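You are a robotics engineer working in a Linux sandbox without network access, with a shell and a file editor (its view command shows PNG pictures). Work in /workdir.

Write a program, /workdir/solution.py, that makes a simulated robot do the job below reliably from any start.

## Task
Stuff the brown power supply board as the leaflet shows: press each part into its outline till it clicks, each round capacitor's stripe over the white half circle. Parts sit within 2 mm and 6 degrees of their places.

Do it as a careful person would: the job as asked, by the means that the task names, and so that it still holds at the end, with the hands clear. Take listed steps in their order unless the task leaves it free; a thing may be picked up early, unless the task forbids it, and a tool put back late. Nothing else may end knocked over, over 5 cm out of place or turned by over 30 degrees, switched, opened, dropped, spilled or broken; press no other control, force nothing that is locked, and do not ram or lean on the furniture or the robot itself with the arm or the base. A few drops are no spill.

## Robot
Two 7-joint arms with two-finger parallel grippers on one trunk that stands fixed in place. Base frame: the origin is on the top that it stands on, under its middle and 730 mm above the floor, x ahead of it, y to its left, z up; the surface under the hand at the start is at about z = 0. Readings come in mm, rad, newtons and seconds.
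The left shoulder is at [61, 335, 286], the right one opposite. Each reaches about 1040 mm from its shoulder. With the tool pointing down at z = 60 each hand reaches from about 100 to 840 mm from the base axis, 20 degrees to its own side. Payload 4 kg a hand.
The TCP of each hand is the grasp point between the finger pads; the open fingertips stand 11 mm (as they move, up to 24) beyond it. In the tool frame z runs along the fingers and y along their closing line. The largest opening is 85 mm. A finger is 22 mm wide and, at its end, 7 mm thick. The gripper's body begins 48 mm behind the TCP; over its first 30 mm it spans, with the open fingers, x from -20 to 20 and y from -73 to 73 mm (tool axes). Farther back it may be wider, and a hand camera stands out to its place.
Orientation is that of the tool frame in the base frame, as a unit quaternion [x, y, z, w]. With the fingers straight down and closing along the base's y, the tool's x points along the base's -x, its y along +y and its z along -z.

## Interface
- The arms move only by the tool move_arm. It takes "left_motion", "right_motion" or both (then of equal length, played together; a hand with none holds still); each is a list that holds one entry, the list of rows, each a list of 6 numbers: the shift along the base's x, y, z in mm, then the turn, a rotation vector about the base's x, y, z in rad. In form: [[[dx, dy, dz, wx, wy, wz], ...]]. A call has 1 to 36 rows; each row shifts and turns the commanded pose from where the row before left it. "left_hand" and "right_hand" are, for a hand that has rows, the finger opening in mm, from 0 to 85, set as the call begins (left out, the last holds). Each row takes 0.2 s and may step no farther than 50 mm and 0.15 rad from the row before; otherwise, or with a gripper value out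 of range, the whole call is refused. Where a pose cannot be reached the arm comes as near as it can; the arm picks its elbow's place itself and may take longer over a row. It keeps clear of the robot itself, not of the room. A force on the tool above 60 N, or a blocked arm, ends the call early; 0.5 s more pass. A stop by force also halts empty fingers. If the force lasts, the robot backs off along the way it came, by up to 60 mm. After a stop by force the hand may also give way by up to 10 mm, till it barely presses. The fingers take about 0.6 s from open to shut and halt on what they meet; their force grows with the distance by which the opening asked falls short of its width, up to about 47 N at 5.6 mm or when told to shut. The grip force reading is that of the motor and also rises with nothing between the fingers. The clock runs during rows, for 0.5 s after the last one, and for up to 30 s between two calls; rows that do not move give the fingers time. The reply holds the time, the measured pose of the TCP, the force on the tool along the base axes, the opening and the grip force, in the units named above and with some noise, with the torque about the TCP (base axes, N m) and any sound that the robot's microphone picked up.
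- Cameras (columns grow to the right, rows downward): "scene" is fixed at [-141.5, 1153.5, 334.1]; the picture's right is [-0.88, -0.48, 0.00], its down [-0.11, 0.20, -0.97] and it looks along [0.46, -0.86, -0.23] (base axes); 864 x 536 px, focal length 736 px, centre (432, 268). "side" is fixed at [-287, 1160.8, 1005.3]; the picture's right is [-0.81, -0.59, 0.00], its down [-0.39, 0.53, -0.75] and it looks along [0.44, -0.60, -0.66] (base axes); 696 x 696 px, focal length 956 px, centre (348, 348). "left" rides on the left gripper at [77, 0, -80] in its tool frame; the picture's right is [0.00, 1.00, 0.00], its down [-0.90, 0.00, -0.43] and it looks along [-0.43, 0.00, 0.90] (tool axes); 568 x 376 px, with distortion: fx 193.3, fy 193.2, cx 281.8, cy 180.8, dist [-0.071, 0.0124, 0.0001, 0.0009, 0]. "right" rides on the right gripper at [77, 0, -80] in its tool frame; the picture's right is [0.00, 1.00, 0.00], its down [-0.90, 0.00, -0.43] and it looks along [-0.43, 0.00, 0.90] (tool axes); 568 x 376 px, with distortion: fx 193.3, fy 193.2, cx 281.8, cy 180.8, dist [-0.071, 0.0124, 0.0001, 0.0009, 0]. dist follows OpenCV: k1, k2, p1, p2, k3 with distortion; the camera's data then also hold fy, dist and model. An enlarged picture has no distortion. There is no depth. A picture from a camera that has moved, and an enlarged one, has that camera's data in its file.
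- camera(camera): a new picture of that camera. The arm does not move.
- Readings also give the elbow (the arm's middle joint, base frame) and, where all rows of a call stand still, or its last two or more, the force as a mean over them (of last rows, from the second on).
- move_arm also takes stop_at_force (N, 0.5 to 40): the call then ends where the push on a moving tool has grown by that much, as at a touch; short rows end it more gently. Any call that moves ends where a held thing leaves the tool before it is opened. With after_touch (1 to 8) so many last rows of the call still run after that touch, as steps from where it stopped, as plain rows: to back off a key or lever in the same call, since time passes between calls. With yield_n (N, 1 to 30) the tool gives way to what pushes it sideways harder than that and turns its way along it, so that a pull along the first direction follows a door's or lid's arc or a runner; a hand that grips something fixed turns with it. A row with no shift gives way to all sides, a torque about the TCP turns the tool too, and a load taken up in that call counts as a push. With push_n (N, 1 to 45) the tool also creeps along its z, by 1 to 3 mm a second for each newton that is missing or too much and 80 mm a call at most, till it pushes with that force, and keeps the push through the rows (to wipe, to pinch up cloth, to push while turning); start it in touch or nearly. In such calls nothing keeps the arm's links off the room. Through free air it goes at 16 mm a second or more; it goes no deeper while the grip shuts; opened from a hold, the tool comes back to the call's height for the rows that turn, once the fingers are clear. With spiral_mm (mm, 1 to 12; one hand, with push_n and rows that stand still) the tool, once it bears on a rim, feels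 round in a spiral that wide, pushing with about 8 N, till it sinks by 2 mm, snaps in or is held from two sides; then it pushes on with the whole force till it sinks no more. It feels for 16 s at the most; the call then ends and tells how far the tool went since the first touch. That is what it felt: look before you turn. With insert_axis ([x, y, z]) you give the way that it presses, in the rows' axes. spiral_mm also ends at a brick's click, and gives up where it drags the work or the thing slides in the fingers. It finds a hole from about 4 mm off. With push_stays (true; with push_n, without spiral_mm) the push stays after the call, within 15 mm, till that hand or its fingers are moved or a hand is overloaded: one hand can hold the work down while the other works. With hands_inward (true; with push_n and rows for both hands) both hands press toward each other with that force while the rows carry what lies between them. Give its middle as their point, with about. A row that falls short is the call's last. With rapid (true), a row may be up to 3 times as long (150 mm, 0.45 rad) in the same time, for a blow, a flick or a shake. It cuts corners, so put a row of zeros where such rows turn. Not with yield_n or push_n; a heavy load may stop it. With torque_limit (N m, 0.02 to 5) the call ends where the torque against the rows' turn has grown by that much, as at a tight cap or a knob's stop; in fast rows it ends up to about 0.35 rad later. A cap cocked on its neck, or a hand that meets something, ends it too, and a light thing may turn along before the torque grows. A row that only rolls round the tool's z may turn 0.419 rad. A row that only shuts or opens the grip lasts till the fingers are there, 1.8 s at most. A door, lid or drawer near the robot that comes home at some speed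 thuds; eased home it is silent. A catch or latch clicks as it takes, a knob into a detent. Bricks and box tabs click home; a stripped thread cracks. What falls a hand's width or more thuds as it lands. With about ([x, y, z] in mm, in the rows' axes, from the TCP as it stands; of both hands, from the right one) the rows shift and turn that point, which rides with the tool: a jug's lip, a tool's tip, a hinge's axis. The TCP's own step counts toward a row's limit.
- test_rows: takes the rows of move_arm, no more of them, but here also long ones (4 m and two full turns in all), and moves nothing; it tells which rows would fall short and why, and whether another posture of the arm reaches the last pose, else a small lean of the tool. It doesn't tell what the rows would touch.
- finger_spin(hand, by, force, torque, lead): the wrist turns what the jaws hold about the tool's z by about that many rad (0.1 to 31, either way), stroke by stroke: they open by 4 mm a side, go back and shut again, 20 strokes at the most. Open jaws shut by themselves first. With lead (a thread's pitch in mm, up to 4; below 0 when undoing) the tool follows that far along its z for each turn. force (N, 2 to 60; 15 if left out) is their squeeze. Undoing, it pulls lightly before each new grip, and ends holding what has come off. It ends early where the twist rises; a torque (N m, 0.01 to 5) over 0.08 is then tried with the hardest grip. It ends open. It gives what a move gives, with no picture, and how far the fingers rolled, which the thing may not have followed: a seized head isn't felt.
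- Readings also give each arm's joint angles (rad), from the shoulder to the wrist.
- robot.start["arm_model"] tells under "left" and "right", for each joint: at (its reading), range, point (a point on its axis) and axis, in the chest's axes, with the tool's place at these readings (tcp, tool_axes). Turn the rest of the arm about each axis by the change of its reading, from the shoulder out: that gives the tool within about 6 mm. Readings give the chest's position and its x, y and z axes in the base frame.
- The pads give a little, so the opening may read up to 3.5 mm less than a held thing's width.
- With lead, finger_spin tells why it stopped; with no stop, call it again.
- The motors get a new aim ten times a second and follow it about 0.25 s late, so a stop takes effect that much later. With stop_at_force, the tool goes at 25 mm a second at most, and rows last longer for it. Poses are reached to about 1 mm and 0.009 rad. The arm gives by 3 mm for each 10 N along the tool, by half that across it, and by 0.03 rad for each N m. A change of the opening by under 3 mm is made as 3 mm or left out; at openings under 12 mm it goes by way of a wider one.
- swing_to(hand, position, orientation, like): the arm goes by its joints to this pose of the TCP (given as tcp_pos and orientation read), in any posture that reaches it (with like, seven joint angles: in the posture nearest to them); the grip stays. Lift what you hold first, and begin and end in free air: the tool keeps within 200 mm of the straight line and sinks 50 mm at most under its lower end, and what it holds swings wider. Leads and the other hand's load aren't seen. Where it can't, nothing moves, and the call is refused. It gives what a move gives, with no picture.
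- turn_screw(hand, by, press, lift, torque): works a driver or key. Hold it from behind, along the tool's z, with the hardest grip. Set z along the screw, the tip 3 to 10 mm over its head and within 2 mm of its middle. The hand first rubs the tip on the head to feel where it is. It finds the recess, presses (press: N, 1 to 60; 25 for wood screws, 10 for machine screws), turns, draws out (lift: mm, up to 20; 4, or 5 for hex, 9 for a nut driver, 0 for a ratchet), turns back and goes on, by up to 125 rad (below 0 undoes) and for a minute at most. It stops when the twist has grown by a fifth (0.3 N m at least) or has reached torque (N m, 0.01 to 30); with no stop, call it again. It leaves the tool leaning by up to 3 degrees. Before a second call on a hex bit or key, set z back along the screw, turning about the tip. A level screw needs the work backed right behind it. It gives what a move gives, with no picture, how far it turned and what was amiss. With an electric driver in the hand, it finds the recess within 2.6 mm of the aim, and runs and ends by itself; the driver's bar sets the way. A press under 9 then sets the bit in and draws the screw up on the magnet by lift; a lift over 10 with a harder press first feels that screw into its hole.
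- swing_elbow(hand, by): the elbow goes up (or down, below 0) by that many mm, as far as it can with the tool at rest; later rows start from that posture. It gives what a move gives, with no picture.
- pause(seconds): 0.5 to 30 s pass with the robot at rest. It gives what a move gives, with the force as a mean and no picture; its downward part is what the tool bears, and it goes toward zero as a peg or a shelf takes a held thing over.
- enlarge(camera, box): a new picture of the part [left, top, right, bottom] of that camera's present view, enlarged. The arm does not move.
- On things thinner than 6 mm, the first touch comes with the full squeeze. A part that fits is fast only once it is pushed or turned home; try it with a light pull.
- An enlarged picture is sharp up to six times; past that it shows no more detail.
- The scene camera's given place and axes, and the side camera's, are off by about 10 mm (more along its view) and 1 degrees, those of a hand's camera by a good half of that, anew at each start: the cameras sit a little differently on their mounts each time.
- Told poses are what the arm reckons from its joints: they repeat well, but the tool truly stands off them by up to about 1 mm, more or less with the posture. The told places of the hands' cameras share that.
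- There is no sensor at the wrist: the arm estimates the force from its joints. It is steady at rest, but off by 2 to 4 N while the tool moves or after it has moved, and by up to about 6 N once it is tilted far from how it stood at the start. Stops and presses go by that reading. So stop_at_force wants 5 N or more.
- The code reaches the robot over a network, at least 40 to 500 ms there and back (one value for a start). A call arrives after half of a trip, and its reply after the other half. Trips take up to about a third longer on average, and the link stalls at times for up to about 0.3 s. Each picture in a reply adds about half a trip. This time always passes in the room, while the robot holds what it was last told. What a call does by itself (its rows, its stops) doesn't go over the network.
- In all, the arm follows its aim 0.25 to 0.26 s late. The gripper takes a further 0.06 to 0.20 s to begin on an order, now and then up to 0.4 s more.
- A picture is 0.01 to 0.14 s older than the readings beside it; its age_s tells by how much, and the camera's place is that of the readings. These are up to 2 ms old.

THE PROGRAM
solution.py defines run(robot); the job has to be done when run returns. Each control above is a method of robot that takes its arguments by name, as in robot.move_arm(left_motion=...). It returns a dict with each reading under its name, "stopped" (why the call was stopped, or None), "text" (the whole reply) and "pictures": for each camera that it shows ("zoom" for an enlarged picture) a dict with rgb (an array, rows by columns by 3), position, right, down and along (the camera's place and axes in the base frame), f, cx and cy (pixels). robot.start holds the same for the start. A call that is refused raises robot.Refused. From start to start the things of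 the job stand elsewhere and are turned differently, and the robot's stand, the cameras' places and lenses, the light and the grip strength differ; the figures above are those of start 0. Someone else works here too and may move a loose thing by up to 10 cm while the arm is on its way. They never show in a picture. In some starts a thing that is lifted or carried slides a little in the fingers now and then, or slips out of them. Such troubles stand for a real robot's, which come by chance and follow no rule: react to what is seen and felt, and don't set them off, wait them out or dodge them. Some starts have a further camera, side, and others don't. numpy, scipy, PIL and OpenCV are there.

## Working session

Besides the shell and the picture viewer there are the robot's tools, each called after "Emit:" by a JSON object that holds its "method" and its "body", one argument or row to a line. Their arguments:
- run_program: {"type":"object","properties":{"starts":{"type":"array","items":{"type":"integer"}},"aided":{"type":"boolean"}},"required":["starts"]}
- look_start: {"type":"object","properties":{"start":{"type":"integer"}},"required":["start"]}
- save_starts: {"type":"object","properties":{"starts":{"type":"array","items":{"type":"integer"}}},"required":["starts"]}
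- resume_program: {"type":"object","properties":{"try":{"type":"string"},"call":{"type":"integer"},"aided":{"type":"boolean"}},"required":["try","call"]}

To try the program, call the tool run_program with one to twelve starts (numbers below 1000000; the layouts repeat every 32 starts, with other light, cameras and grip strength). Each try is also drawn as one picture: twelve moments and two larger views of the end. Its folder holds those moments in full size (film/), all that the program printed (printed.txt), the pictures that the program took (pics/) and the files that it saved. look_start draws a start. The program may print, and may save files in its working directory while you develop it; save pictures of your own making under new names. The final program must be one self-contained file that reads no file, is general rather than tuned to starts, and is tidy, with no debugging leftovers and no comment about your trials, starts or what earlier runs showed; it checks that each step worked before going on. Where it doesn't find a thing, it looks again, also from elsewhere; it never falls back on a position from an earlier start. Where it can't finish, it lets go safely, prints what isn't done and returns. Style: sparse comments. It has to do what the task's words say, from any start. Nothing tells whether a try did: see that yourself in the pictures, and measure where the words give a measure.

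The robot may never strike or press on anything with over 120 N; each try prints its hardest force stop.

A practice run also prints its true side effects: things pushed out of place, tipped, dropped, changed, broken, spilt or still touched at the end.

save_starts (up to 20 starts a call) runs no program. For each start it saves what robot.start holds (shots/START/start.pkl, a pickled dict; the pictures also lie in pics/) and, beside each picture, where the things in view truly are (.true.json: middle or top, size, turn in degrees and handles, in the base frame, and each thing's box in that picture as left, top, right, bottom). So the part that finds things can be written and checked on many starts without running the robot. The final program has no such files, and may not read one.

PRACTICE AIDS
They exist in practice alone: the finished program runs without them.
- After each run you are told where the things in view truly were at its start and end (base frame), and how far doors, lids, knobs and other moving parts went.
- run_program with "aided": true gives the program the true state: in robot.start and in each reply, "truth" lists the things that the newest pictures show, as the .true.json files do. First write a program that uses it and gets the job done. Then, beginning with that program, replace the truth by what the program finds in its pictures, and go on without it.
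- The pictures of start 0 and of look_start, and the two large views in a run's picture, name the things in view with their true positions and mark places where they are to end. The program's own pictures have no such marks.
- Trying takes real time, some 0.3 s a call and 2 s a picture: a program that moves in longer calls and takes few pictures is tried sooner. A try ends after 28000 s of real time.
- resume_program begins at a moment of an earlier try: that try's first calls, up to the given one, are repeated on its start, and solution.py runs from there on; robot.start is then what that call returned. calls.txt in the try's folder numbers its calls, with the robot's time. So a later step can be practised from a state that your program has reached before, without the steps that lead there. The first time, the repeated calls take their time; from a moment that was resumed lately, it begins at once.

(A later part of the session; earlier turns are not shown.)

```bash
cd /workdir && wc -l src/*.py dev/*.py && cat build.sh && cat src/a_*.py src/b_*.py
```

```text
   203 src/a_geometry.py
    25 src/b_view.py
   227 src/c_parts.py
   171 src/c_zfit.py
   259 src/d_rig.py
   131 src/e_board.py
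   210 src/f_bench.py
   150 src/g_scout.py
   254 src/h_holds.py
   317 src/i_job.py
    44 dev/base0.py
    69 dev/base1.py
    52 dev/base2.py
    12 dev/detect.py
     5 dev/ed.py
    17 dev/holes0.py
   110 dev/holes1.py
    48 dev/hooks.py
    82 dev/kin.py
    50 dev/mock.py
    24 dev/mont.py
    15 dev/run_census.py
    15 dev/run_job.py
    20 dev/run_models.py
    34 dev/run_survey.py
    20 dev/run_t.py
     6 dev/sf.py
    15 dev/showdet.py
    17 dev/sp.py
    12 dev/t1.py
    13 dev/t2.py
    20 dev/t3.py
    54 dev/tune.py
    29 dev/u.py
   132 dev/v.py
  2862 total
#!/bin/sh
cd /workdir; cat src/[a-z]_*.py dev/hooks.py $1 > solution.py; python3 -c "import ast;ast.parse(open('solution.py').read())"
"""Stuffs the brown power supply board. Lengths are in mm, poses are 4 x 4 matrices."""
import itertools

import cv2
import numpy as np
from scipy.optimize import least_squares
from scipy.sparse.csgraph import dijkstra
from scipy.spatial import ConvexHull
from scipy.spatial.transform import Rotation as Rot

X, Y, Z = np.eye(3)
HANDS = ('left', 'right')
OTHER = {'left': 'right', 'right': 'left'}
RANDOM = np.random.default_rng(1)
norm = np.linalg.norm


class Trouble(Exception):
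    """A step did not work."""


class Hopeless(Exception):
    """The job cannot go on."""


def rot(v):
    return Rot.from_rotvec(v).as_matrix()


def rotvec(R):
    return Rot.from_matrix(R).as_rotvec()


def frame(R=None, p=(0, 0, 0)):
    R, p = np.eye(3) if R is None else np.asarray(R), np.asarray(p)
    T = np.zeros(np.broadcast_shapes(R.shape[:-2], p.shape[:-1]) + (4, 4))
    T[..., :3, :3], T[..., :3, 3], T[..., 3, 3] = R, p, 1
    return T


def shift(x=0, y=0, z=0):
    return frame(None, [x, y, z])


def turn(axis, degrees):
    return frame(rot(np.multiply.outer(np.radians(degrees), axis)))


def inv(T):
    R = np.swapaxes(T[..., :3, :3], -1, -2)
    return frame(R, -(R @ T[..., :3, 3:])[..., 0])


def apply(T, P):
    at = T[:3, 3] if T.ndim == 2 else T[..., None, :3, 3]
    return np.asarray(P) @ np.swapaxes(T[..., :3, :3], -1, -2) + at


def unit(v):
    v = np.asarray(v, float)
    return v / np.maximum(norm(v, axis=-1, keepdims=True), 1e-12)


def aimed(z, y, p=(0, 0, 0)):
    z = unit(z)
    x = unit(np.cross(y, z))
    return frame(np.stack([x, np.cross(z, x), z], -1), p)


def nudged(T, v, about=(0, 0, 0)):
    """T shifted by v[:3] and turned by the rotation vector v[3:] about one of its own points."""
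    v = np.asarray(v)
    R = rot(v[..., 3:]) @ T[..., :3, :3]
    return frame(R, T[..., :3, 3] + v[..., :3] + (T[..., :3, :3] - R) @ np.asarray(about, float))


def apart(A, B):
    """Distance and angle in degrees between two poses."""
    return norm(A[:3, 3] - B[:3, 3]), np.degrees(norm(rotvec(A[:3, :3] @ B[:3, :3].T)))


def between(A, B, share):
    step = np.r_[B[:3, 3] - A[:3, 3], rotvec(B[:3, :3] @ A[:3, :3].T)]
    return nudged(A, np.multiply.outer(share, step))


def grid(*axes):
    return np.stack(np.meshgrid(*axes, indexing='ij'), -1).reshape(-1, len(axes))


class Solid:
    """A box given by its ranges in a frame, its edges along z rounded by a radius."""

    def __init__(self, x, y, z, pose=np.eye(4), radius=0):
        ranges = np.array([(-r, r) if np.isscalar(r) else sorted(r) for r in (x, y, z)], float)
        self.half, self.radius = np.ptp(ranges, axis=1) / 2, radius
        self.pose = pose @ shift(*ranges.mean(1))
        self.back = inv(self.pose)

    def moved(self, T, grow=0):
        return Solid(*(self.half + grow), T @ self.pose, self.radius and self.radius + grow)

    def distance(self, P):
        q = np.abs(apply(self.back, P)) - self.half
        d = outside(q[..., 0] + self.radius, q[..., 1] + self.radius) - self.radius
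        return outside(d, q[..., 2])

    def points(self, step):
        P = grid(*[np.linspace(-h, h, int(np.ceil(2 * h / step)) + 1) for h in self.half])
        P = P[(np.abs(P) > self.half - 1e-6).any(1)]
        over = np.maximum(np.abs(P[:, :2]) - self.half[:2] + self.radius, 0)
        P[:, :2] -= np.sign(P[:, :2]) * unit(over) * np.maximum(norm(over, axis=1, keepdims=True) - self.radius, 0)
        return apply(self.pose, P)

    def entry(self, eye, rays):
        """Where rays of about unit length enter the box; infinite if they miss it or the eye is right at it."""
        start, near, far = apply(self.back, eye), -np.inf, np.inf
        for i, half in enumerate(self.half):
            rate = rays @ self.back[i, :3] + 1e-9
            middle, span = -start[..., i] / rate, half / np.abs(rate)
            near, far = np.maximum(near, middle - span), np.minimum(far, middle + span)
        return np.where((near < far) & (near > 25), near, np.inf)


def outside(a, b):
    return np.hypot(np.maximum(a, 0), np.maximum(b, 0)) + np.minimum(np.maximum(a, b), 0)


def clearance(solids, P, most=60):
    flat = P.reshape(-1, 3)
    low, high, gap = flat.min(0, initial=1e4), flat.max(0, initial=-1e4), np.full(len(flat), float(most))
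    for solid in solids:
        if solid.distance((low + high) / 2) < norm(high - low) / 2 + most:
            gap = np.minimum(gap, solid.distance(flat))
    return gap.reshape(P.shape[:-1])


class Chain:
    """The kinematics of one arm."""

    def __init__(self, model, chest):
        self.at = np.array(model['at'])
        self.low, self.high = np.array(model['range']).T
        self.point = np.array(model['point']) + chest
        self.axis = unit(model['axis'])
        axes = Rot.from_matrix(np.array(model['tool_axes']).T).as_matrix()
        self.tcp = frame(axes, np.array(model['tcp']) + chest)
        self.skew = [np.cross(np.eye(3), a) for a in self.axis]
        self.straight, P, A = (a[0] for a in self.forward(np.zeros(7)))
        self.sign, self.shoulder = np.sign(A.sum(1)), np.r_[P[0, :2], P[1, 2]]
        self.links = np.diff([P[1, 2], P[3, 2], P[5, 2], self.straight[2, 3]])

    def forward(self, Q):
        Q = np.atleast_2d(Q) - self.at
        R, t = np.tile(np.eye(3), (len(Q), 1, 1)), np.zeros((len(Q), 3))
        sin, cos = np.sin(Q)[..., None, None], np.cos(Q)[..., None, None]
        points, axes = [], []
        for j, K in enumerate(self.skew):
            points.append(R @ self.point[j] + t)
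            axes.append(R @ self.axis[j])
            R = R @ (np.eye(3) + sin[:, j] * K + (1 - cos[:, j]) * (K @ K))
            t = points[-1] - R @ self.point[j]
        return frame(R, t) @ self.tcp, np.stack(points, 1), np.stack(axes, 1)

    def solve(self, goals, seeds, margin=0.08, rounds=30):
        goals = np.reshape(goals, (-1, 4, 4))
        low, high = self.low + margin, self.high - margin
        Q = np.clip(np.broadcast_to(seeds, (len(goals), 7)), low, high)
        for _ in range(rounds):
            T, P, A = self.forward(Q)
            angle = rotvec(goals[:, :3, :3] @ T[:, :3, :3].transpose(0, 2, 1))
            error = np.hstack([(goals[:, :3, 3] - T[:, :3, 3]) / 300, angle])
            if np.abs(error).max() < 1e-4:
                break
            J = np.concatenate([np.cross(A, T[:, None, :3, 3] - P) / 300, A], 2)
            for _ in range(2):
                step = (J @ np.linalg.solve(J.transpose(0, 2, 1) @ J + 2e-3 * np.eye(6), error[..., None]))[..., 0]
                J = J * ~(((Q <= low) & (step < 0)) | ((Q >= high) & (step > 0)))[..., None]
            Q = np.clip(Q + step / np.maximum(1, 2 * np.abs(step).max(1, keepdims=True)), low, high)
        return Q, np.abs(error).max(1) < 2e-3

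    def guesses(self, goals, swivels):
        """Rough postures for each goal, for each swivel of the elbow and both ways of bending the wrist."""
        upper, fore, hand = self.links
        reach = goals[:, :3, 3] - hand * goals[:, :3, 2] - self.shoulder
        bend = np.arccos(np.clip(((reach ** 2).sum(1) - upper ** 2 - fore ** 2) / (2 * upper * fore), -1, 1))
        lean = np.arctan2(np.hypot(*reach.T[:2]), reach[:, 2]) - np.arctan2(fore * np.sin(bend), upper + fore * np.cos(bend))
        heading = np.arctan2(reach[:, 1], reach[:, 0])
        found = []
        for swivel in swivels:
            R = rot(unit(reach) * swivel) @ rot(np.outer(heading, Z)) @ rot(np.outer(lean, Y))
            one, two = euler(R)
            first = np.where(np.abs(one[:, 2:]) < np.pi / 2, one, two)
            R = (R @ rot(np.outer(bend, Y))).transpose(0, 2, 1) @ goals[:, :3, :3] @ self.straight[:3, :3].T
            found += [np.c_[first, bend, last] * self.sign for last in euler(R)]
        return np.stack(found, 1)


def euler(R):
    """Both sets of z, y, z angles of rotations."""
    a = np.stack([np.arctan2(R[:, 1, 2], R[:, 0, 2]), np.arccos(np.clip(R[:, 2, 2], -1, 1)),
                  np.arctan2(R[:, 2, 1], -R[:, 2, 0])], 1)
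    return a, (a * [1, -1, 1] + [2 * np.pi, np.pi, 2 * np.pi]) % (2 * np.pi) - np.pi


# Pictures

class View:
    """A picture with the lens and the pose of its camera; slack is how far that may be off."""
    slack = 0.5

    def __init__(self, rgb, f, centre, pose, distortion=None):
        self.rgb, self.f, self.centre, self.pose = rgb, f, np.array(centre), pose
        self.k = (0, 0) if distortion is None else distortion[:2]

    def pixels(self, P):
        P = apply(inv(self.pose), P)
        xy = P[..., :2] / np.maximum(P[..., 2:], 1e-3)
        if self.k[0]:
            r2 = np.minimum((xy ** 2).sum(-1, keepdims=True), 6)
            xy = xy * (1 + self.k[0] * r2 + self.k[1] * r2 ** 2)
        return xy * self.f + self.centre

    def flat(self, plane, xs, ys):
        """The picture as it lies on a plane, rows along the plane's x, and which of it was seen."""
        uv = self.pixels(apply(plane, grid(xs, ys, [0]))).reshape(len(xs), len(ys), 2).astype('f4')
        seen = ((uv > 1) & (uv < np.array(self.rgb.shape[1::-1]) - 2)).all(2)
        return cv2.remap(self.rgb, uv, None, cv2.INTER_CUBIC), seen
```

```bash
cd /workdir && cat src/c_parts.py src/c_zfit.py
```

```text
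# The parts. Each stands on the origin of its own frame as it does on the board, pins down, stripe toward -y.

PIN = 4.0
# Per colour: hue in degrees and its tolerance, range of saturation, range of brightness.
COLOURS = {
    'red': (4, 7, 0.5, 2.5, 20, 255), 'yellow': (52, 6, 0.55, 3, 40, 255), 'blue': (225, 19, 0.35, 2.5, 25, 255),
    'green': (142, 14, 0.25, 2, 20, 255), 'teal': (181, 12, 0.28, 2, 25, 255), 'copper': (27, 8, 0.6, 2.5, 0, 120),
    'brown': (22, 9, 0.25, 0.8, 10, 100), 'cream': (51, 12, 0.14, 0.33, 55, 255), 'white': (0, 999, 0, 0.13, 85, 255),
    'dark': (0, 999, 0, 0.16, 0, 75), 'metal': (0, 999, 0, 0.12, 45, 255), 'pink': (350, 14, 0.17, 0.5, 60, 255),
    'ivory': (48, 16, 0.12, 0.38, 55, 255), 'chalk': (0, 999, 0, 0.15, 85, 255), 'any': (0, 999, 0, 9, 0, 255)}
# In the shade of the fingers, pale things take on the tint of what is around.
SHADED = {**COLOURS, 'ivory': (45, 45, 0.05, 0.7, 30, 255), 'chalk': (0, 999, 0, 0.4, 35, 255), 'metal': (0, 999, 0, 0.3, 30, 255),
          'dark': (0, 999, 0, 0.3, 0, 70), 'white': (0, 999, 0, 0.25, 75, 255)}
NAMES = list(COLOURS)
CUBE = frame(Rot.create_group('O').as_matrix().round())


def spans(*ranges):
    return [(-r, r) if np.isscalar(r) else r for r in ranges]


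def thinned(points, weights, count):
    return points[np.searchsorted(np.cumsum(weights), (np.arange(count) + 0.5) * weights.sum() / count)]


def box(x, y, z, radius=0):
    corners = grid(*[(low + radius, high - radius) for low, high in spans(x, y, z)])
    if not radius:
        return corners
    ball = unit(grid(*[(0, 1, 2)] * 3)[1:])
    ball = np.unique(ball.round(6), axis=0)
    return np.vstack([c + radius * ball * s for c, s in zip(corners, grid(*[(-1, 1)] * 3))])


def lathe(profile, angles=np.arange(0, 360, 15), at=(0, 0)):
    a = np.radians(angles)
    return np.vstack([np.c_[at[0] + r * np.sin(a), at[1] - r * np.cos(a), np.full(len(a), z)] for r, z in profile])


def bevelled(x, y, z, bevel):
    return np.vstack([box(x, y, (z[0], z[1] - bevel)), box(x - bevel, y, z)])


class Piece:
    """A convex piece of one colour, with points on its faces and along its edges."""

    def __init__(self, colour, corners, weight=1.0):
        self.colour, self.weight, self.corners = NAMES.index(colour), weight, corners
        hull = ConvexHull(corners)
        self.planes = np.unique(hull.equations.round(4) + 0.0, axis=0)
        normals, triangles = hull.equations[:, :3], corners[hull.simplices]
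        area = norm(np.cross(*(triangles[:, 1:] - triangles[:, :1]).transpose(1, 0, 2)), axis=1) / 2
        count = int(np.clip(area.sum() / 3, 12, 500))
        picks = np.searchsorted(np.cumsum(area), (np.arange(count) + 0.5) * area.sum() / count)
        P = (triangles[picks] * RANDOM.dirichlet([1, 1, 1], count)[..., None]).sum(1)
        self.faces = np.c_[P, normals[picks], np.tile([area.sum() / count, self.colour], (count, 1))]
        i, k = np.nonzero(hull.neighbors > np.arange(len(area))[:, None])
        j = hull.neighbors[i, k]
        i, j, k = (v[(normals[i] * normals[j]).sum(1) < 0.9999] for v in (i, j, k))
        a, b = triangles[i, (k + 1) % 3], triangles[i, (k + 2) % 3]
        length = norm(b - a, axis=1)
        counts = np.where(length > 0.3, np.ceil(length / max(1.3 / weight, length.max() / 40)), 0).astype(int)
        e = np.repeat(np.arange(len(a)), counts)
        share = np.concatenate([(np.arange(n) + 0.5) / n for n in counts])
        self.edges = np.c_[a[e] + share[:, None] * (b - a)[e], unit(b - a)[e], normals[i][e], normals[j][e],
                           weight * length[e] / counts[e], np.full(len(e), self.colour)]

    def depth(self, P):
        return -(P @ self.planes[:, :3].T + self.planes[:, 3]).max(-1)

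    def span(self, P, way, skin=0):
        """Where lines through some points enter and leave the piece."""
        room, rate = -(P @ self.planes[:, :3].T + self.planes[:, 3] + skin), self.planes[:, :3] @ way + 1e-7
        return (room[:, rate < 0] / rate[rate < 0]).max(1), (room[:, rate > 0] / rate[rate > 0]).min(1)

    def hides(self, P, toward):
        enter, leave = self.span(P, toward, 0.12)
        return leave > np.maximum(enter, 0.05)


class Shape:
    """A rigid thing made of convex pieces."""

    def __init__(self, pieces):
        self.pieces, self.aspects, self.sketches = [Piece(*p) for p in pieces], {}, {}
        faces, edges = (np.vstack([getattr(p, key) for p in self.pieces]) for key in ('faces', 'edges'))
        buried = [np.max([p.depth(P[:, :3]) for p in self.pieces], 0) > 0.1 for P in (faces, edges)]
        self.faces, edges = faces[~buried[0]], edges[~buried[1]]
        angle = np.radians(np.arange(15, 360, 30))[:, None, None]
        ring = edges[:, :3] + 0.25 * (np.cos(angle) * edges[:, 6:9] + np.sin(angle) * np.cross(edges[:, 3:6], edges[:, 6:9]))
        filled = np.any([(p.depth(ring) > 0) & (edges[:, 13] == p.colour) for p in self.pieces], 0).sum(0)
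        sharp = (edges[:, 6:9] * edges[:, 9:12]).sum(1) < 0.75
        self.edges = edges[~(sharp & (filled == 6)) & (filled < 11)]
        corners = np.vstack([p.corners for p in self.pieces])
        self.hull = corners[ConvexHull(corners).vertices]
        self.middle = (corners.min(0) * [1, 1, 0] + corners.max(0)) / 2
        self.reach = norm(self.hull - self.middle, axis=1).max()

    def aspect(self, toward, fineness):
        """What shows from a direction: face points (place, area, colour) and edge points (place, way, outward, length, colour)."""
        key = tuple(np.round(unit(toward) * fineness))
        if key not in self.aspects:
            if len(self.aspects) > 150:
                self.aspects.clear()
            d, faces, edges = unit(key), self.faces, self.edges
            faces = faces[faces[:, 3:6] @ d > 0.15]
            one, two = edges[:, 6:9] @ d, edges[:, 9:12] @ d
            rim, sharp = one * two <= 0, (edges[:, 6:9] * edges[:, 9:12]).sum(1) < 0.75
            length = edges[:, 12] * norm(np.cross(edges[:, 3:6], d), axis=1) * np.where(rim, 1, 0.5)
            edges = np.c_[edges[:, :6], edges[:, 6:9] + edges[:, 9:12], length, edges[:, 13]]
            edges = edges[(rim | sharp) & (np.maximum(one, two) > 0) & (np.abs(edges[:, 3:6] @ d) < 0.9)]
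            faces = np.c_[faces[:, :3], faces[:, 6] * (faces[:, 3:6] @ d), faces[:, 7]]
            P = np.vstack([faces[:, :3], edges[:, :3]])
            shown = ~np.any([p.hides(P, d) for p in self.pieces], 0)
            self.aspects[key] = faces[shown[:len(faces)]].astype('f4'), edges[shown[len(faces):]].astype('f4')
        return self.aspects[key]

    def sketch(self, towards):
        """A few evenly spread points of the aspects from many directions."""
        keys, index = np.unique(np.round(unit(towards) * 3), axis=0, return_inverse=True)
        for key in set(map(tuple, keys)) - set(self.sketches):
            faces, edges = self.aspect(key, 3)
            self.sketches[key] = thinned(faces, faces[:, 3], 30), thinned(edges, edges[:, 9], 50)
        return (np.array([self.sketches[tuple(key)][i] for key in keys])[index] for i in (0, 1))


def header(colour, x):
    return [(colour, box(x, 5, (0, 2.2))), (colour, box(x - 0.5, 4.5, (2.2, 2.8)), 0.01), (colour, box(x, 5, (2.8, 12))),
            ('any', box(x - 0.9, 4.1, (12, 12.15)), 0.5)]


def can(colour, stripe, r, height, wide=34):
    lip, disc = r + 0.15, 0.72 * r
    band = [(lip, 0.7), (lip, height - 0.7), (lip - 0.7, height + 0.1), (disc, height + 0.1)]
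    return [(colour, lathe([(r - 0.7, 0), (r, 0.7), (r, height - 0.7), (r - 0.7, height)])),
            (stripe, lathe(band, np.linspace(-wide, wide, 5))), ('metal', lathe([(disc, height), (disc, height + 0.25)]), 0.6)]


def transformer(tape, base, core, band, coil, flange, label, bevel, radius):
    top = core[2][1]
    return [('dark', box(*base)), ('dark', bevelled(core[0] - 0.15, core[1], (core[2][0], top - 0.15), bevel)),
            (tape, bevelled(core[0], band, core[2], bevel)), (tape, box(*coil, radius)), ('dark', box(*flange)),
            ('white', box(label, band, (top, top + 0.15)))]


def choke():
    def drum(r, x0, x1):
        return lathe([(r, x0), (r, x1)])[:, [2, 1, 0]] + 12 * Z
    return [('dark', box(11, 9, (0, 2.5))), ('dark', box(12.5, 3, (19.5, 23.5))),
            ('dark', box((9.4, 12.5), 3, (2.5, 19.5))), ('dark', box((-12.5, -9.4), 3, (2.5, 19.5))),
            ('copper', drum(8.6, -8.3, 8.3)), ('dark', drum(9, -0.6, 0.6)),
            ('dark', drum(9, 8.3, 9.4)), ('dark', drum(9, -9.4, -8.3))]


def heat_sink():
    fins = [('metal', box((a, a + 1.4), (2, 9), (0, 32)), 0.5) for a in np.linspace(-20, 18.6, 8)]
    return [('metal', box(20, (-1.5, 2), (0, 32))), ('dark', box(5, (-6, -1.5), (3, 15)))] + fins


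class Kind(Shape):
    """A kind of part, with the score of a usual right fit, the block that it fills and the ways that it can rest."""

    def __init__(self, name, usual, pins, pieces):
        weight = 1.6 + len(pieces) / 4
        legs = [('any', lathe([(0.5, 0), (0.5, 0.8 - PIN), (0.2, -PIN)], np.arange(0, 360, 30), p), weight) for p in pins]
        super().__init__(pieces + legs)
        self.name, self.usual, self.pins, self.round = name, usual, np.array(pins, float), 'round' in name
        body = np.vstack([p[1] for p in pieces])
        self.low, self.high = body.min(0), body.max(0)
        self.size = self.high - self.low
        self.block = Solid(*zip(self.low, self.high), radius=self.size[0] / 2 * self.round)
        self.solids = [self.block, Solid(*zip(self.pins.min(0) - 0.5, self.pins.max(0) + 0.5), (-PIN, 0))]
        self.keyed = self.round or sorted(map(tuple, self.pins)) != sorted(map(tuple, -self.pins))
        if self.round:
            rolls = [90, -90, 0, 180, 45, -45, 135, -135]
        else:
            rolls = [0, 180, 90, -90] if self.keyed else [0, 90]
        rests = np.array([turn(X, 90) @ turn(Z, r) for r in rolls] + [turn(X, 180)] + [np.eye(4)] * (len(pins) > 2))
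        self.rests = np.array([self.rested(T, (0, 0, 0)) for T in rests])
        # Poses that look much the same.
        twins = [T for T in CUBE if np.abs(np.abs(T[:3, :3]) @ self.size / self.size - 1).max() < 0.25]
        if self.round:
            twins = [T @ turn(Z, a) for T in (np.eye(4), turn(X, 180)) for a in range(0, 360, 30)]
        self.twins = shift(*self.middle) @ np.array(twins) @ shift(*-self.middle)

    def differ(self, A, B):
        """Whether two poses differ in more than what the part's symmetry allows."""
        a, b = (apply(T, np.c_[self.pins, np.zeros(len(self.pins))]) for T in (A, B))
        return norm(a - b if self.keyed else np.minimum(abs(a - b), abs(a - b[::-1])), axis=1).max() > 2.5

    def rested(self, T, place):
        """A pose turned like T with the middle over a place and the lowest point on it."""
        return shift(*(place - np.r_[apply(T, self.middle)[:2], apply(T, self.hull)[:, 2].min()])) @ T


def make_kinds():
    return {
        'relay': Kind('blue relay', 0.58, [(-7, 0), (6, 6), (6, -6)], [('blue', box(9.38, 7.88, (0.1, 15.9)))]),
        'long': Kind('long cream header', 0.72, [(12, 0), (-12, 0)], header('ivory', 15)),
        'short': Kind('short white header', 0.6, [(4, 0), (-4, 0)], header('chalk', 7)),
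        'red': Kind('red dipped capacitor', 0.66, [(8.75, 0), (-8.75, 0)], [('red', box(11.4, 5.7, (0.2, 19.5), 3.8))]),
        'yellow': Kind('yellow block capacitor', 0.65, [(11.25, 0), (-11.25, 0)], [('yellow', box(13, 6, (0, 20)))]),
        'green': Kind('green round capacitor', 0.51, [(0, 3.75), (0, -3.75)], can('green', 'cream', 8, 26)),
        'black': Kind('black round capacitor', 0.58, [(0, 2.5), (0, -2.5)], can('dark', 'white', 6.25, 20)),
        'choke': Kind('copper line choke', 0.55, grid((6.5, -6.5), (5, -5)), choke()),
        'large': Kind('large yellow transformer', 0.38, [(7, 13), (-7, 13), (12, -13), (-12, -13)],
                      transformer('yellow', (15, 16, (0, 2.5)), (17.7, 5.5, (4.2, 30)), 4, (11.5, 14, (5, 22.3)),
                                  (12, 14.5, (22.3, 22.9)), (-11, 4), 1, 1.5)),
        'teal': Kind('small teal transformer', 0.46, [(0, 7.5), (7, -7.5), (-7, -7.5)],
                     transformer('teal', (9, 10, (0, 3)), (10.5, 3.75, (4.2, 20)), 2.6, (7, 8.5, (4.5, 14)),
                                 (7.3, 9, (14, 14.6)), (-7.5, 2.5), 0.7, 2.5)),
        'brown': Kind('big brown round capacitor', 0.46, [(0, 5), (0, -5)], can('brown', 'white', 12.5, 40)),
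        'sink': Kind('finned heat sink', 0.7, [(17, 0), (-17, 0), (0, -4)], heat_sink())}


KINDS = make_kinds()
# The leaflet's steps in their order: kind and place on the board.
SLOTS = [('relay', -104, 6), ('long', 97, -60), ('short', -108, 58),
         ('red', -102, -52), ('red', -18, -52), ('yellow', -72, 58), ('yellow', -66, 6),
         ('green', 68, 18), ('green', 103, 18), ('green', 103, -18), ('black', 68, -18), ('black', 55, -56),
         ('choke', -31, 56), ('choke', -26, 6), ('large', 23, 3), ('teal', 20, -52),
         ('brown', -60, -50), ('sink', 23, 58), ('sink', 86, 58)]
HOLES = np.array([(x + a, y + b, 0) for key, x, y in SLOTS for a, b in KINDS[key].pins])
NEEDED = {key: sum(slot[0] == key for slot in SLOTS) for key in KINDS}
for _k, _v in KINDS.items(): _v.label = _k


# Fitting shapes to pictures

def hues(rgb, white):
    r, g, b = np.log(rgb / white + 8, dtype='f4').transpose(2, 0, 1)
    u, v = r - (g + b) / 2, 0.866 * (g - b)
    return np.degrees(np.arctan2(v, u)), np.hypot(u, v), rgb.mean(2, dtype='f4')


def likeness(colour, hue, saturation, brightness):
    mean, spread, low, high, dim, bright = colour
    miss = (np.maximum(np.abs((hue - mean + 180) % 360 - 180) - spread, 0) / 10) ** 2
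    miss += (np.maximum(np.maximum(low - saturation, saturation - high), 0) / (0.04 + 0.2 * low)) ** 2
    miss += (np.maximum(np.maximum(dim - brightness, brightness - bright), 0) / 22) ** 2
    return np.exp(-miss)


def sample(image, uv, nearest=False):
    flat = uv.reshape(-1, uv.shape[-2], 2).astype('f4')
    out = cv2.remap(image, flat, None, cv2.INTER_NEAREST if nearest else cv2.INTER_LINEAR)
    return out.reshape(uv.shape[:-1] + image.shape[2:])


class Chip(View):
    """A cut-out of a picture, aimed at a point, at a given number of pixels per mm there."""

    def __init__(self, view, target, reach, scale, solids=(), palette=COLOURS):
        eye = view.pose[:3, 3]
        far = norm(target - eye)
        self.scale = min(scale, 1.3 * view.f / far)
        half = int(reach * self.scale)
        super().__init__(None, self.scale * far, (half, half), aimed(target - eye, view.pose[:3, 1], eye))
        self.told, self.slack, self.palette = self.pose, view.slack, palette
        steps = np.arange(-half, half + 1) / self.f
        rays = grid(steps, steps, [1])[:, [1, 0, 2]].reshape(len(steps), -1, 3) @ self.pose[:3, :3].T
        uv = view.pixels(eye + rays).astype('f4')
        blur = 0.4 * view.f / self.f
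        rgb = view.rgb.astype('f4')
        self.rgb = cv2.remap(cv2.GaussianBlur(rgb, (0, 0), blur) if blur > 0.45 else rgb, uv, None, cv2.INTER_LINEAR,
                             borderMode=cv2.BORDER_REPLICATE)
        few = np.linspace(0, 2 * half, 90).round().astype(int)
        depth, sight, rays = np.full((90, 90), 1e4), np.linspace(eye, target, 12), rays[few][:, few]
        for solid in view.solids + list(solids):
            if solid.distance(sight).min() < 1.5 * reach:
                depth = np.minimum(depth, solid.entry(eye, rays))
        self.depth = cv2.erode(cv2.resize(depth.astype('f4'), uv.shape[:2], interpolation=cv2.INTER_NEAREST_EXACT), np.ones((5, 5)))
        self.depth[((uv < 3) | (uv > np.array(view.rgb.shape[1::-1]) - 4)).any(2)] = 0
        self.hues = hues(cv2.GaussianBlur(self.rgb, (0, 0), 0.8), view.white)
        self.colours, self.known = np.zeros((len(NAMES),) + self.depth.shape, 'f4'), set()
        log = cv2.GaussianBlur(np.log(self.rgb + 20), (0, 0), 0.7)
        gx, gy = (cv2.Sobel(log, -1, a, b, scale=1 / 8) for a, b in ((1, 0), (0, 1)))
        xx, yy, xy = ((a * b).mean(2) for a, b in ((gx, gx), (gy, gy), (gx, gy)))
        self.faint = max(0.018 ** 2, 6 * np.median((xx + yy)[self.depth > 0]) if self.depth.any() else 0)
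        self.tensor = np.dstack([xx + yy, xx - yy, 2 * xy])

    def colour(self, index, uv):
        for i in set(np.unique(index)) - self.known:
            self.colours[i] = likeness(self.palette[NAMES[i]], *self.hues)
            self.known.add(i)
        uv = np.clip(uv + 0.5, 0, len(self.depth) - 1).astype(int)
        return self.colours[index, uv[..., 1], uv[..., 0]]

    def shows(self, P, uv):
        return sample(self.depth, uv, nearest=True) > (P - self.pose[:3, 3]) @ self.pose[:3, 2] - 2

    def aspect(self, shape, T, fineness):
        return shape.aspect((self.pose[:3, 3] - apply(T, shape.middle)) @ T[:3, :3], fineness)

    def contours(self, shape, T, sigma):
        """Looks for edges across the shape's own: their points, pixel normals, weights, evidence and offsets in mm."""
        edges = self.aspect(shape, T, 9 if sigma < 0.6 else 4)[1]
        edges = edges[::1 + len(edges) // (500 if sigma < 0.6 else 160)]
        P = apply(T, edges[:, :3])
        uv, ahead, out = self.pixels(np.array([P, P + edges[:, 3:6] @ T[:3, :3].T, P + edges[:, 6:9] @ T[:3, :3].T]))
        n = unit((ahead - uv)[:, ::-1] * [1, -1])
        n *= np.where(((out - uv) * n).sum(1, keepdims=True) < 0, -1, 1)
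        sigma = max(sigma, 0.8 / self.scale)
        steps = np.arange(-int(2.5 * sigma * self.scale + 1.5), int(2.5 * sigma * self.scale + 1.5) + 1)
        line = uv[:, None] + steps[:, None] * n[:, None]
        total, a, b = np.moveaxis(sample(self.tensor, line), 2, 0)
        across = np.sqrt(np.maximum(total + a * (n[:, :1] ** 2 - n[:, 1:] ** 2) + b * 2 * n[:, :1] * n[:, 1:], 0) / 2)
        strength = np.maximum(4 * across ** 2 - 3 * total, 0) / (total + self.faint)
        before, at, after = across[:, :-2], across[:, 1:-1], across[:, 2:]
        offset = (steps[1:-1] + vertex(before, at, after)) / self.scale
        inside = self.colour(edges[:, 10:].astype(int), line[:, 1:-1] - max(1.5, 0.5 * self.scale) * n[:, None])
        evidence = ((at >= before) & (at > after)) * strength[:, 1:-1] * (0.35 + 0.65 * inside)
        evidence *= np.exp(-offset ** 2 / (2 * sigma ** 2))
        offset = (evidence ** 2 * offset).sum(1) / ((evidence ** 2).sum(1) + 1e-9)
        return P, n, edges[:, 9] / edges[:, 9].sum(), self.shows(P, uv), evidence.max(1), offset


def vertex(before, at, after):
    return np.clip(0.5 * (after - before) / np.maximum(2 * at - before - after, 1e-9), -1, 1)


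def sweep(shape, chips, poses, shifts, blur):
    """Scores each pose under each shift roughly. Gives each pose with its best shift, and the score."""
    total = np.zeros((len(poses), len(shifts)))
    for chip in chips:
        chip.pose, size = chip.told, len(chip.depth)
        chip.colour(np.array([p.colour for p in shape.pieces]), np.zeros(2))
        lines = cv2.GaussianBlur(chip.tensor[..., 1:] / (chip.tensor[..., :1] + 2 * chip.faint), (0, 0), blur * chip.scale)
        lines = np.ascontiguousarray(np.moveaxis(lines, 2, 0)) * 2 * blur
        middle = apply(poses[0], shape.middle)
        moves = np.round(chip.pixels(middle + shifts) - chip.pixels(middle)).astype('i4')[:, None]
        for first in range(0, len(poses), 100):
            some = poses[first:first + 100]
            faces, edges = shape.sketch((chip.pose[:3, 3] - middle) @ some[:, :3, :3])
            P, n = apply(some, np.hstack([faces[..., :3], edges[..., :3]])), faces.shape[1]
            uv = chip.pixels(P)
            a, b = unit(chip.pixels(apply(some, edges[..., :3] + edges[..., 3:6])) - uv[:, n:]).astype('f4').transpose(2, 0, 1)
            at = (np.round(uv) @ [1, size]).astype('i4')[:, None] + moves[..., 0] + size * moves[..., 1]
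            shown = chip.depth.take(at, mode='clip') > ((P - chip.pose[:3, 3]) @ chip.pose[:3, 2] - 5).astype('f4')[:, None]
            colour = chip.colours.take(at[..., :n] + faces[:, None, :, 4].astype('i4') * size ** 2, mode='clip')
            cos, sin = (image.take(at[..., n:], mode='clip') * shown[..., n:] for image in lines)
            edge = cos @ (b * b - a * a)[..., None] - sin @ (2 * a * b)[..., None]
            total[first:first + 100] += ((colour - 0.5) * shown[..., :n]).mean(2) + edge[..., 0] / edges.shape[1]
    return frame(None, shifts[total.argmax(1)]) @ poses, total.max(1)


def distinct(shape, poses, scores, count, gap):
    """The best poses whose corners lie some way from those of any better one."""
    corners = apply(poses, shape.middle + shape.reach * np.eye(3))
    free, chosen = np.ones(len(poses), bool), []
    while free.any() and len(chosen) < count:
        chosen.append(np.argmax(np.where(free, scores, -np.inf)))
        free &= norm(corners - corners[chosen[-1]], axis=2).max(1) > gap
    return poses[chosen]


def refine(shape, chips, T, sigmas, anchor=None, play=np.full(6, 50.0), axes=np.eye(3)):
    """Draws a pose to the edges in the pictures, and each camera by its slack.
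    Play is how far it is expected to lie from an anchor, along and about some axes, in mm and degrees."""
    anchor, scale, count = T if anchor is None else anchor, np.r_[1, 1, 1, np.radians([5, 5, 5])], len(chips)
    spread = np.r_[play / np.r_[1, 1, 1, 5, 5, 5], np.repeat([c.slack for c in chips], 3)]
    for chip in chips:
        chip.pose = chip.told
    for sigma in sigmas:
        middle = apply(T, shape.middle)
        away = np.array([middle - apply(anchor, shape.middle), rotvec(T[:3, :3] @ anchor[:3, :3].T)]) @ axes
        away = np.r_[away.ravel() / scale, np.ravel([c.pose[:3, 3] - c.told[:3, 3] for c in chips])]
        stiffness = 0.005 * max(1, sigma / 0.3) ** 2 / spread ** 2
        H, g = np.diag(stiffness + 0.002 * sigma), -stiffness * away
        for i, chip in enumerate(chips):
            P, n, weight, shown, evidence, offset = chip.contours(shape, T, sigma)
            rays = unit(P - chip.pose[:3, 3])
            n = n @ chip.pose[:3, :2].T
            n -= rays * (n * rays).sum(1, keepdims=True)
            J = np.c_[np.c_[n @ axes, np.cross(P - middle, n) @ axes] * scale, np.kron(np.arange(count) == i, -n)]
            weight = weight * shown * evidence
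            H, g = H + (J.T * weight) @ J, g + J.T @ (weight * offset)
        step = np.linalg.solve(H, g)
        T = nudged(T, ((step[:6] * scale).reshape(2, 3) @ axes.T).ravel(), shape.middle)
        for chip, by in zip(chips, step[6:].reshape(-1, 3)):
            chip.pose = shift(*by) @ chip.pose
    return T


def judge(shape, chips, T, sigma=0.3):
    """How well edges and colours agree with a pose; about 1 for a right one in plain view."""
    rows = []
    for chip in chips:
        _, _, length, shown, evidence, _ = chip.contours(shape, T, sigma)
        faces = chip.aspect(shape, T, 9)[0]
        P = apply(T, faces[:, :3])
        uv = chip.pixels(P)
        area = faces[:, 3] / faces[:, 3].sum() * chip.shows(P, uv)
        rows.append([length * shown @ evidence, length @ shown, area @ chip.colour(faces[:, 4].astype(int), uv), area.sum()])
    edge, length, colour, area = np.mean(rows, 0)
    return (edge - 0.2 * length + 0.5 * (colour - 0.6 * area)) / shape.usual / max(length, 0.6) ** 0.7
```

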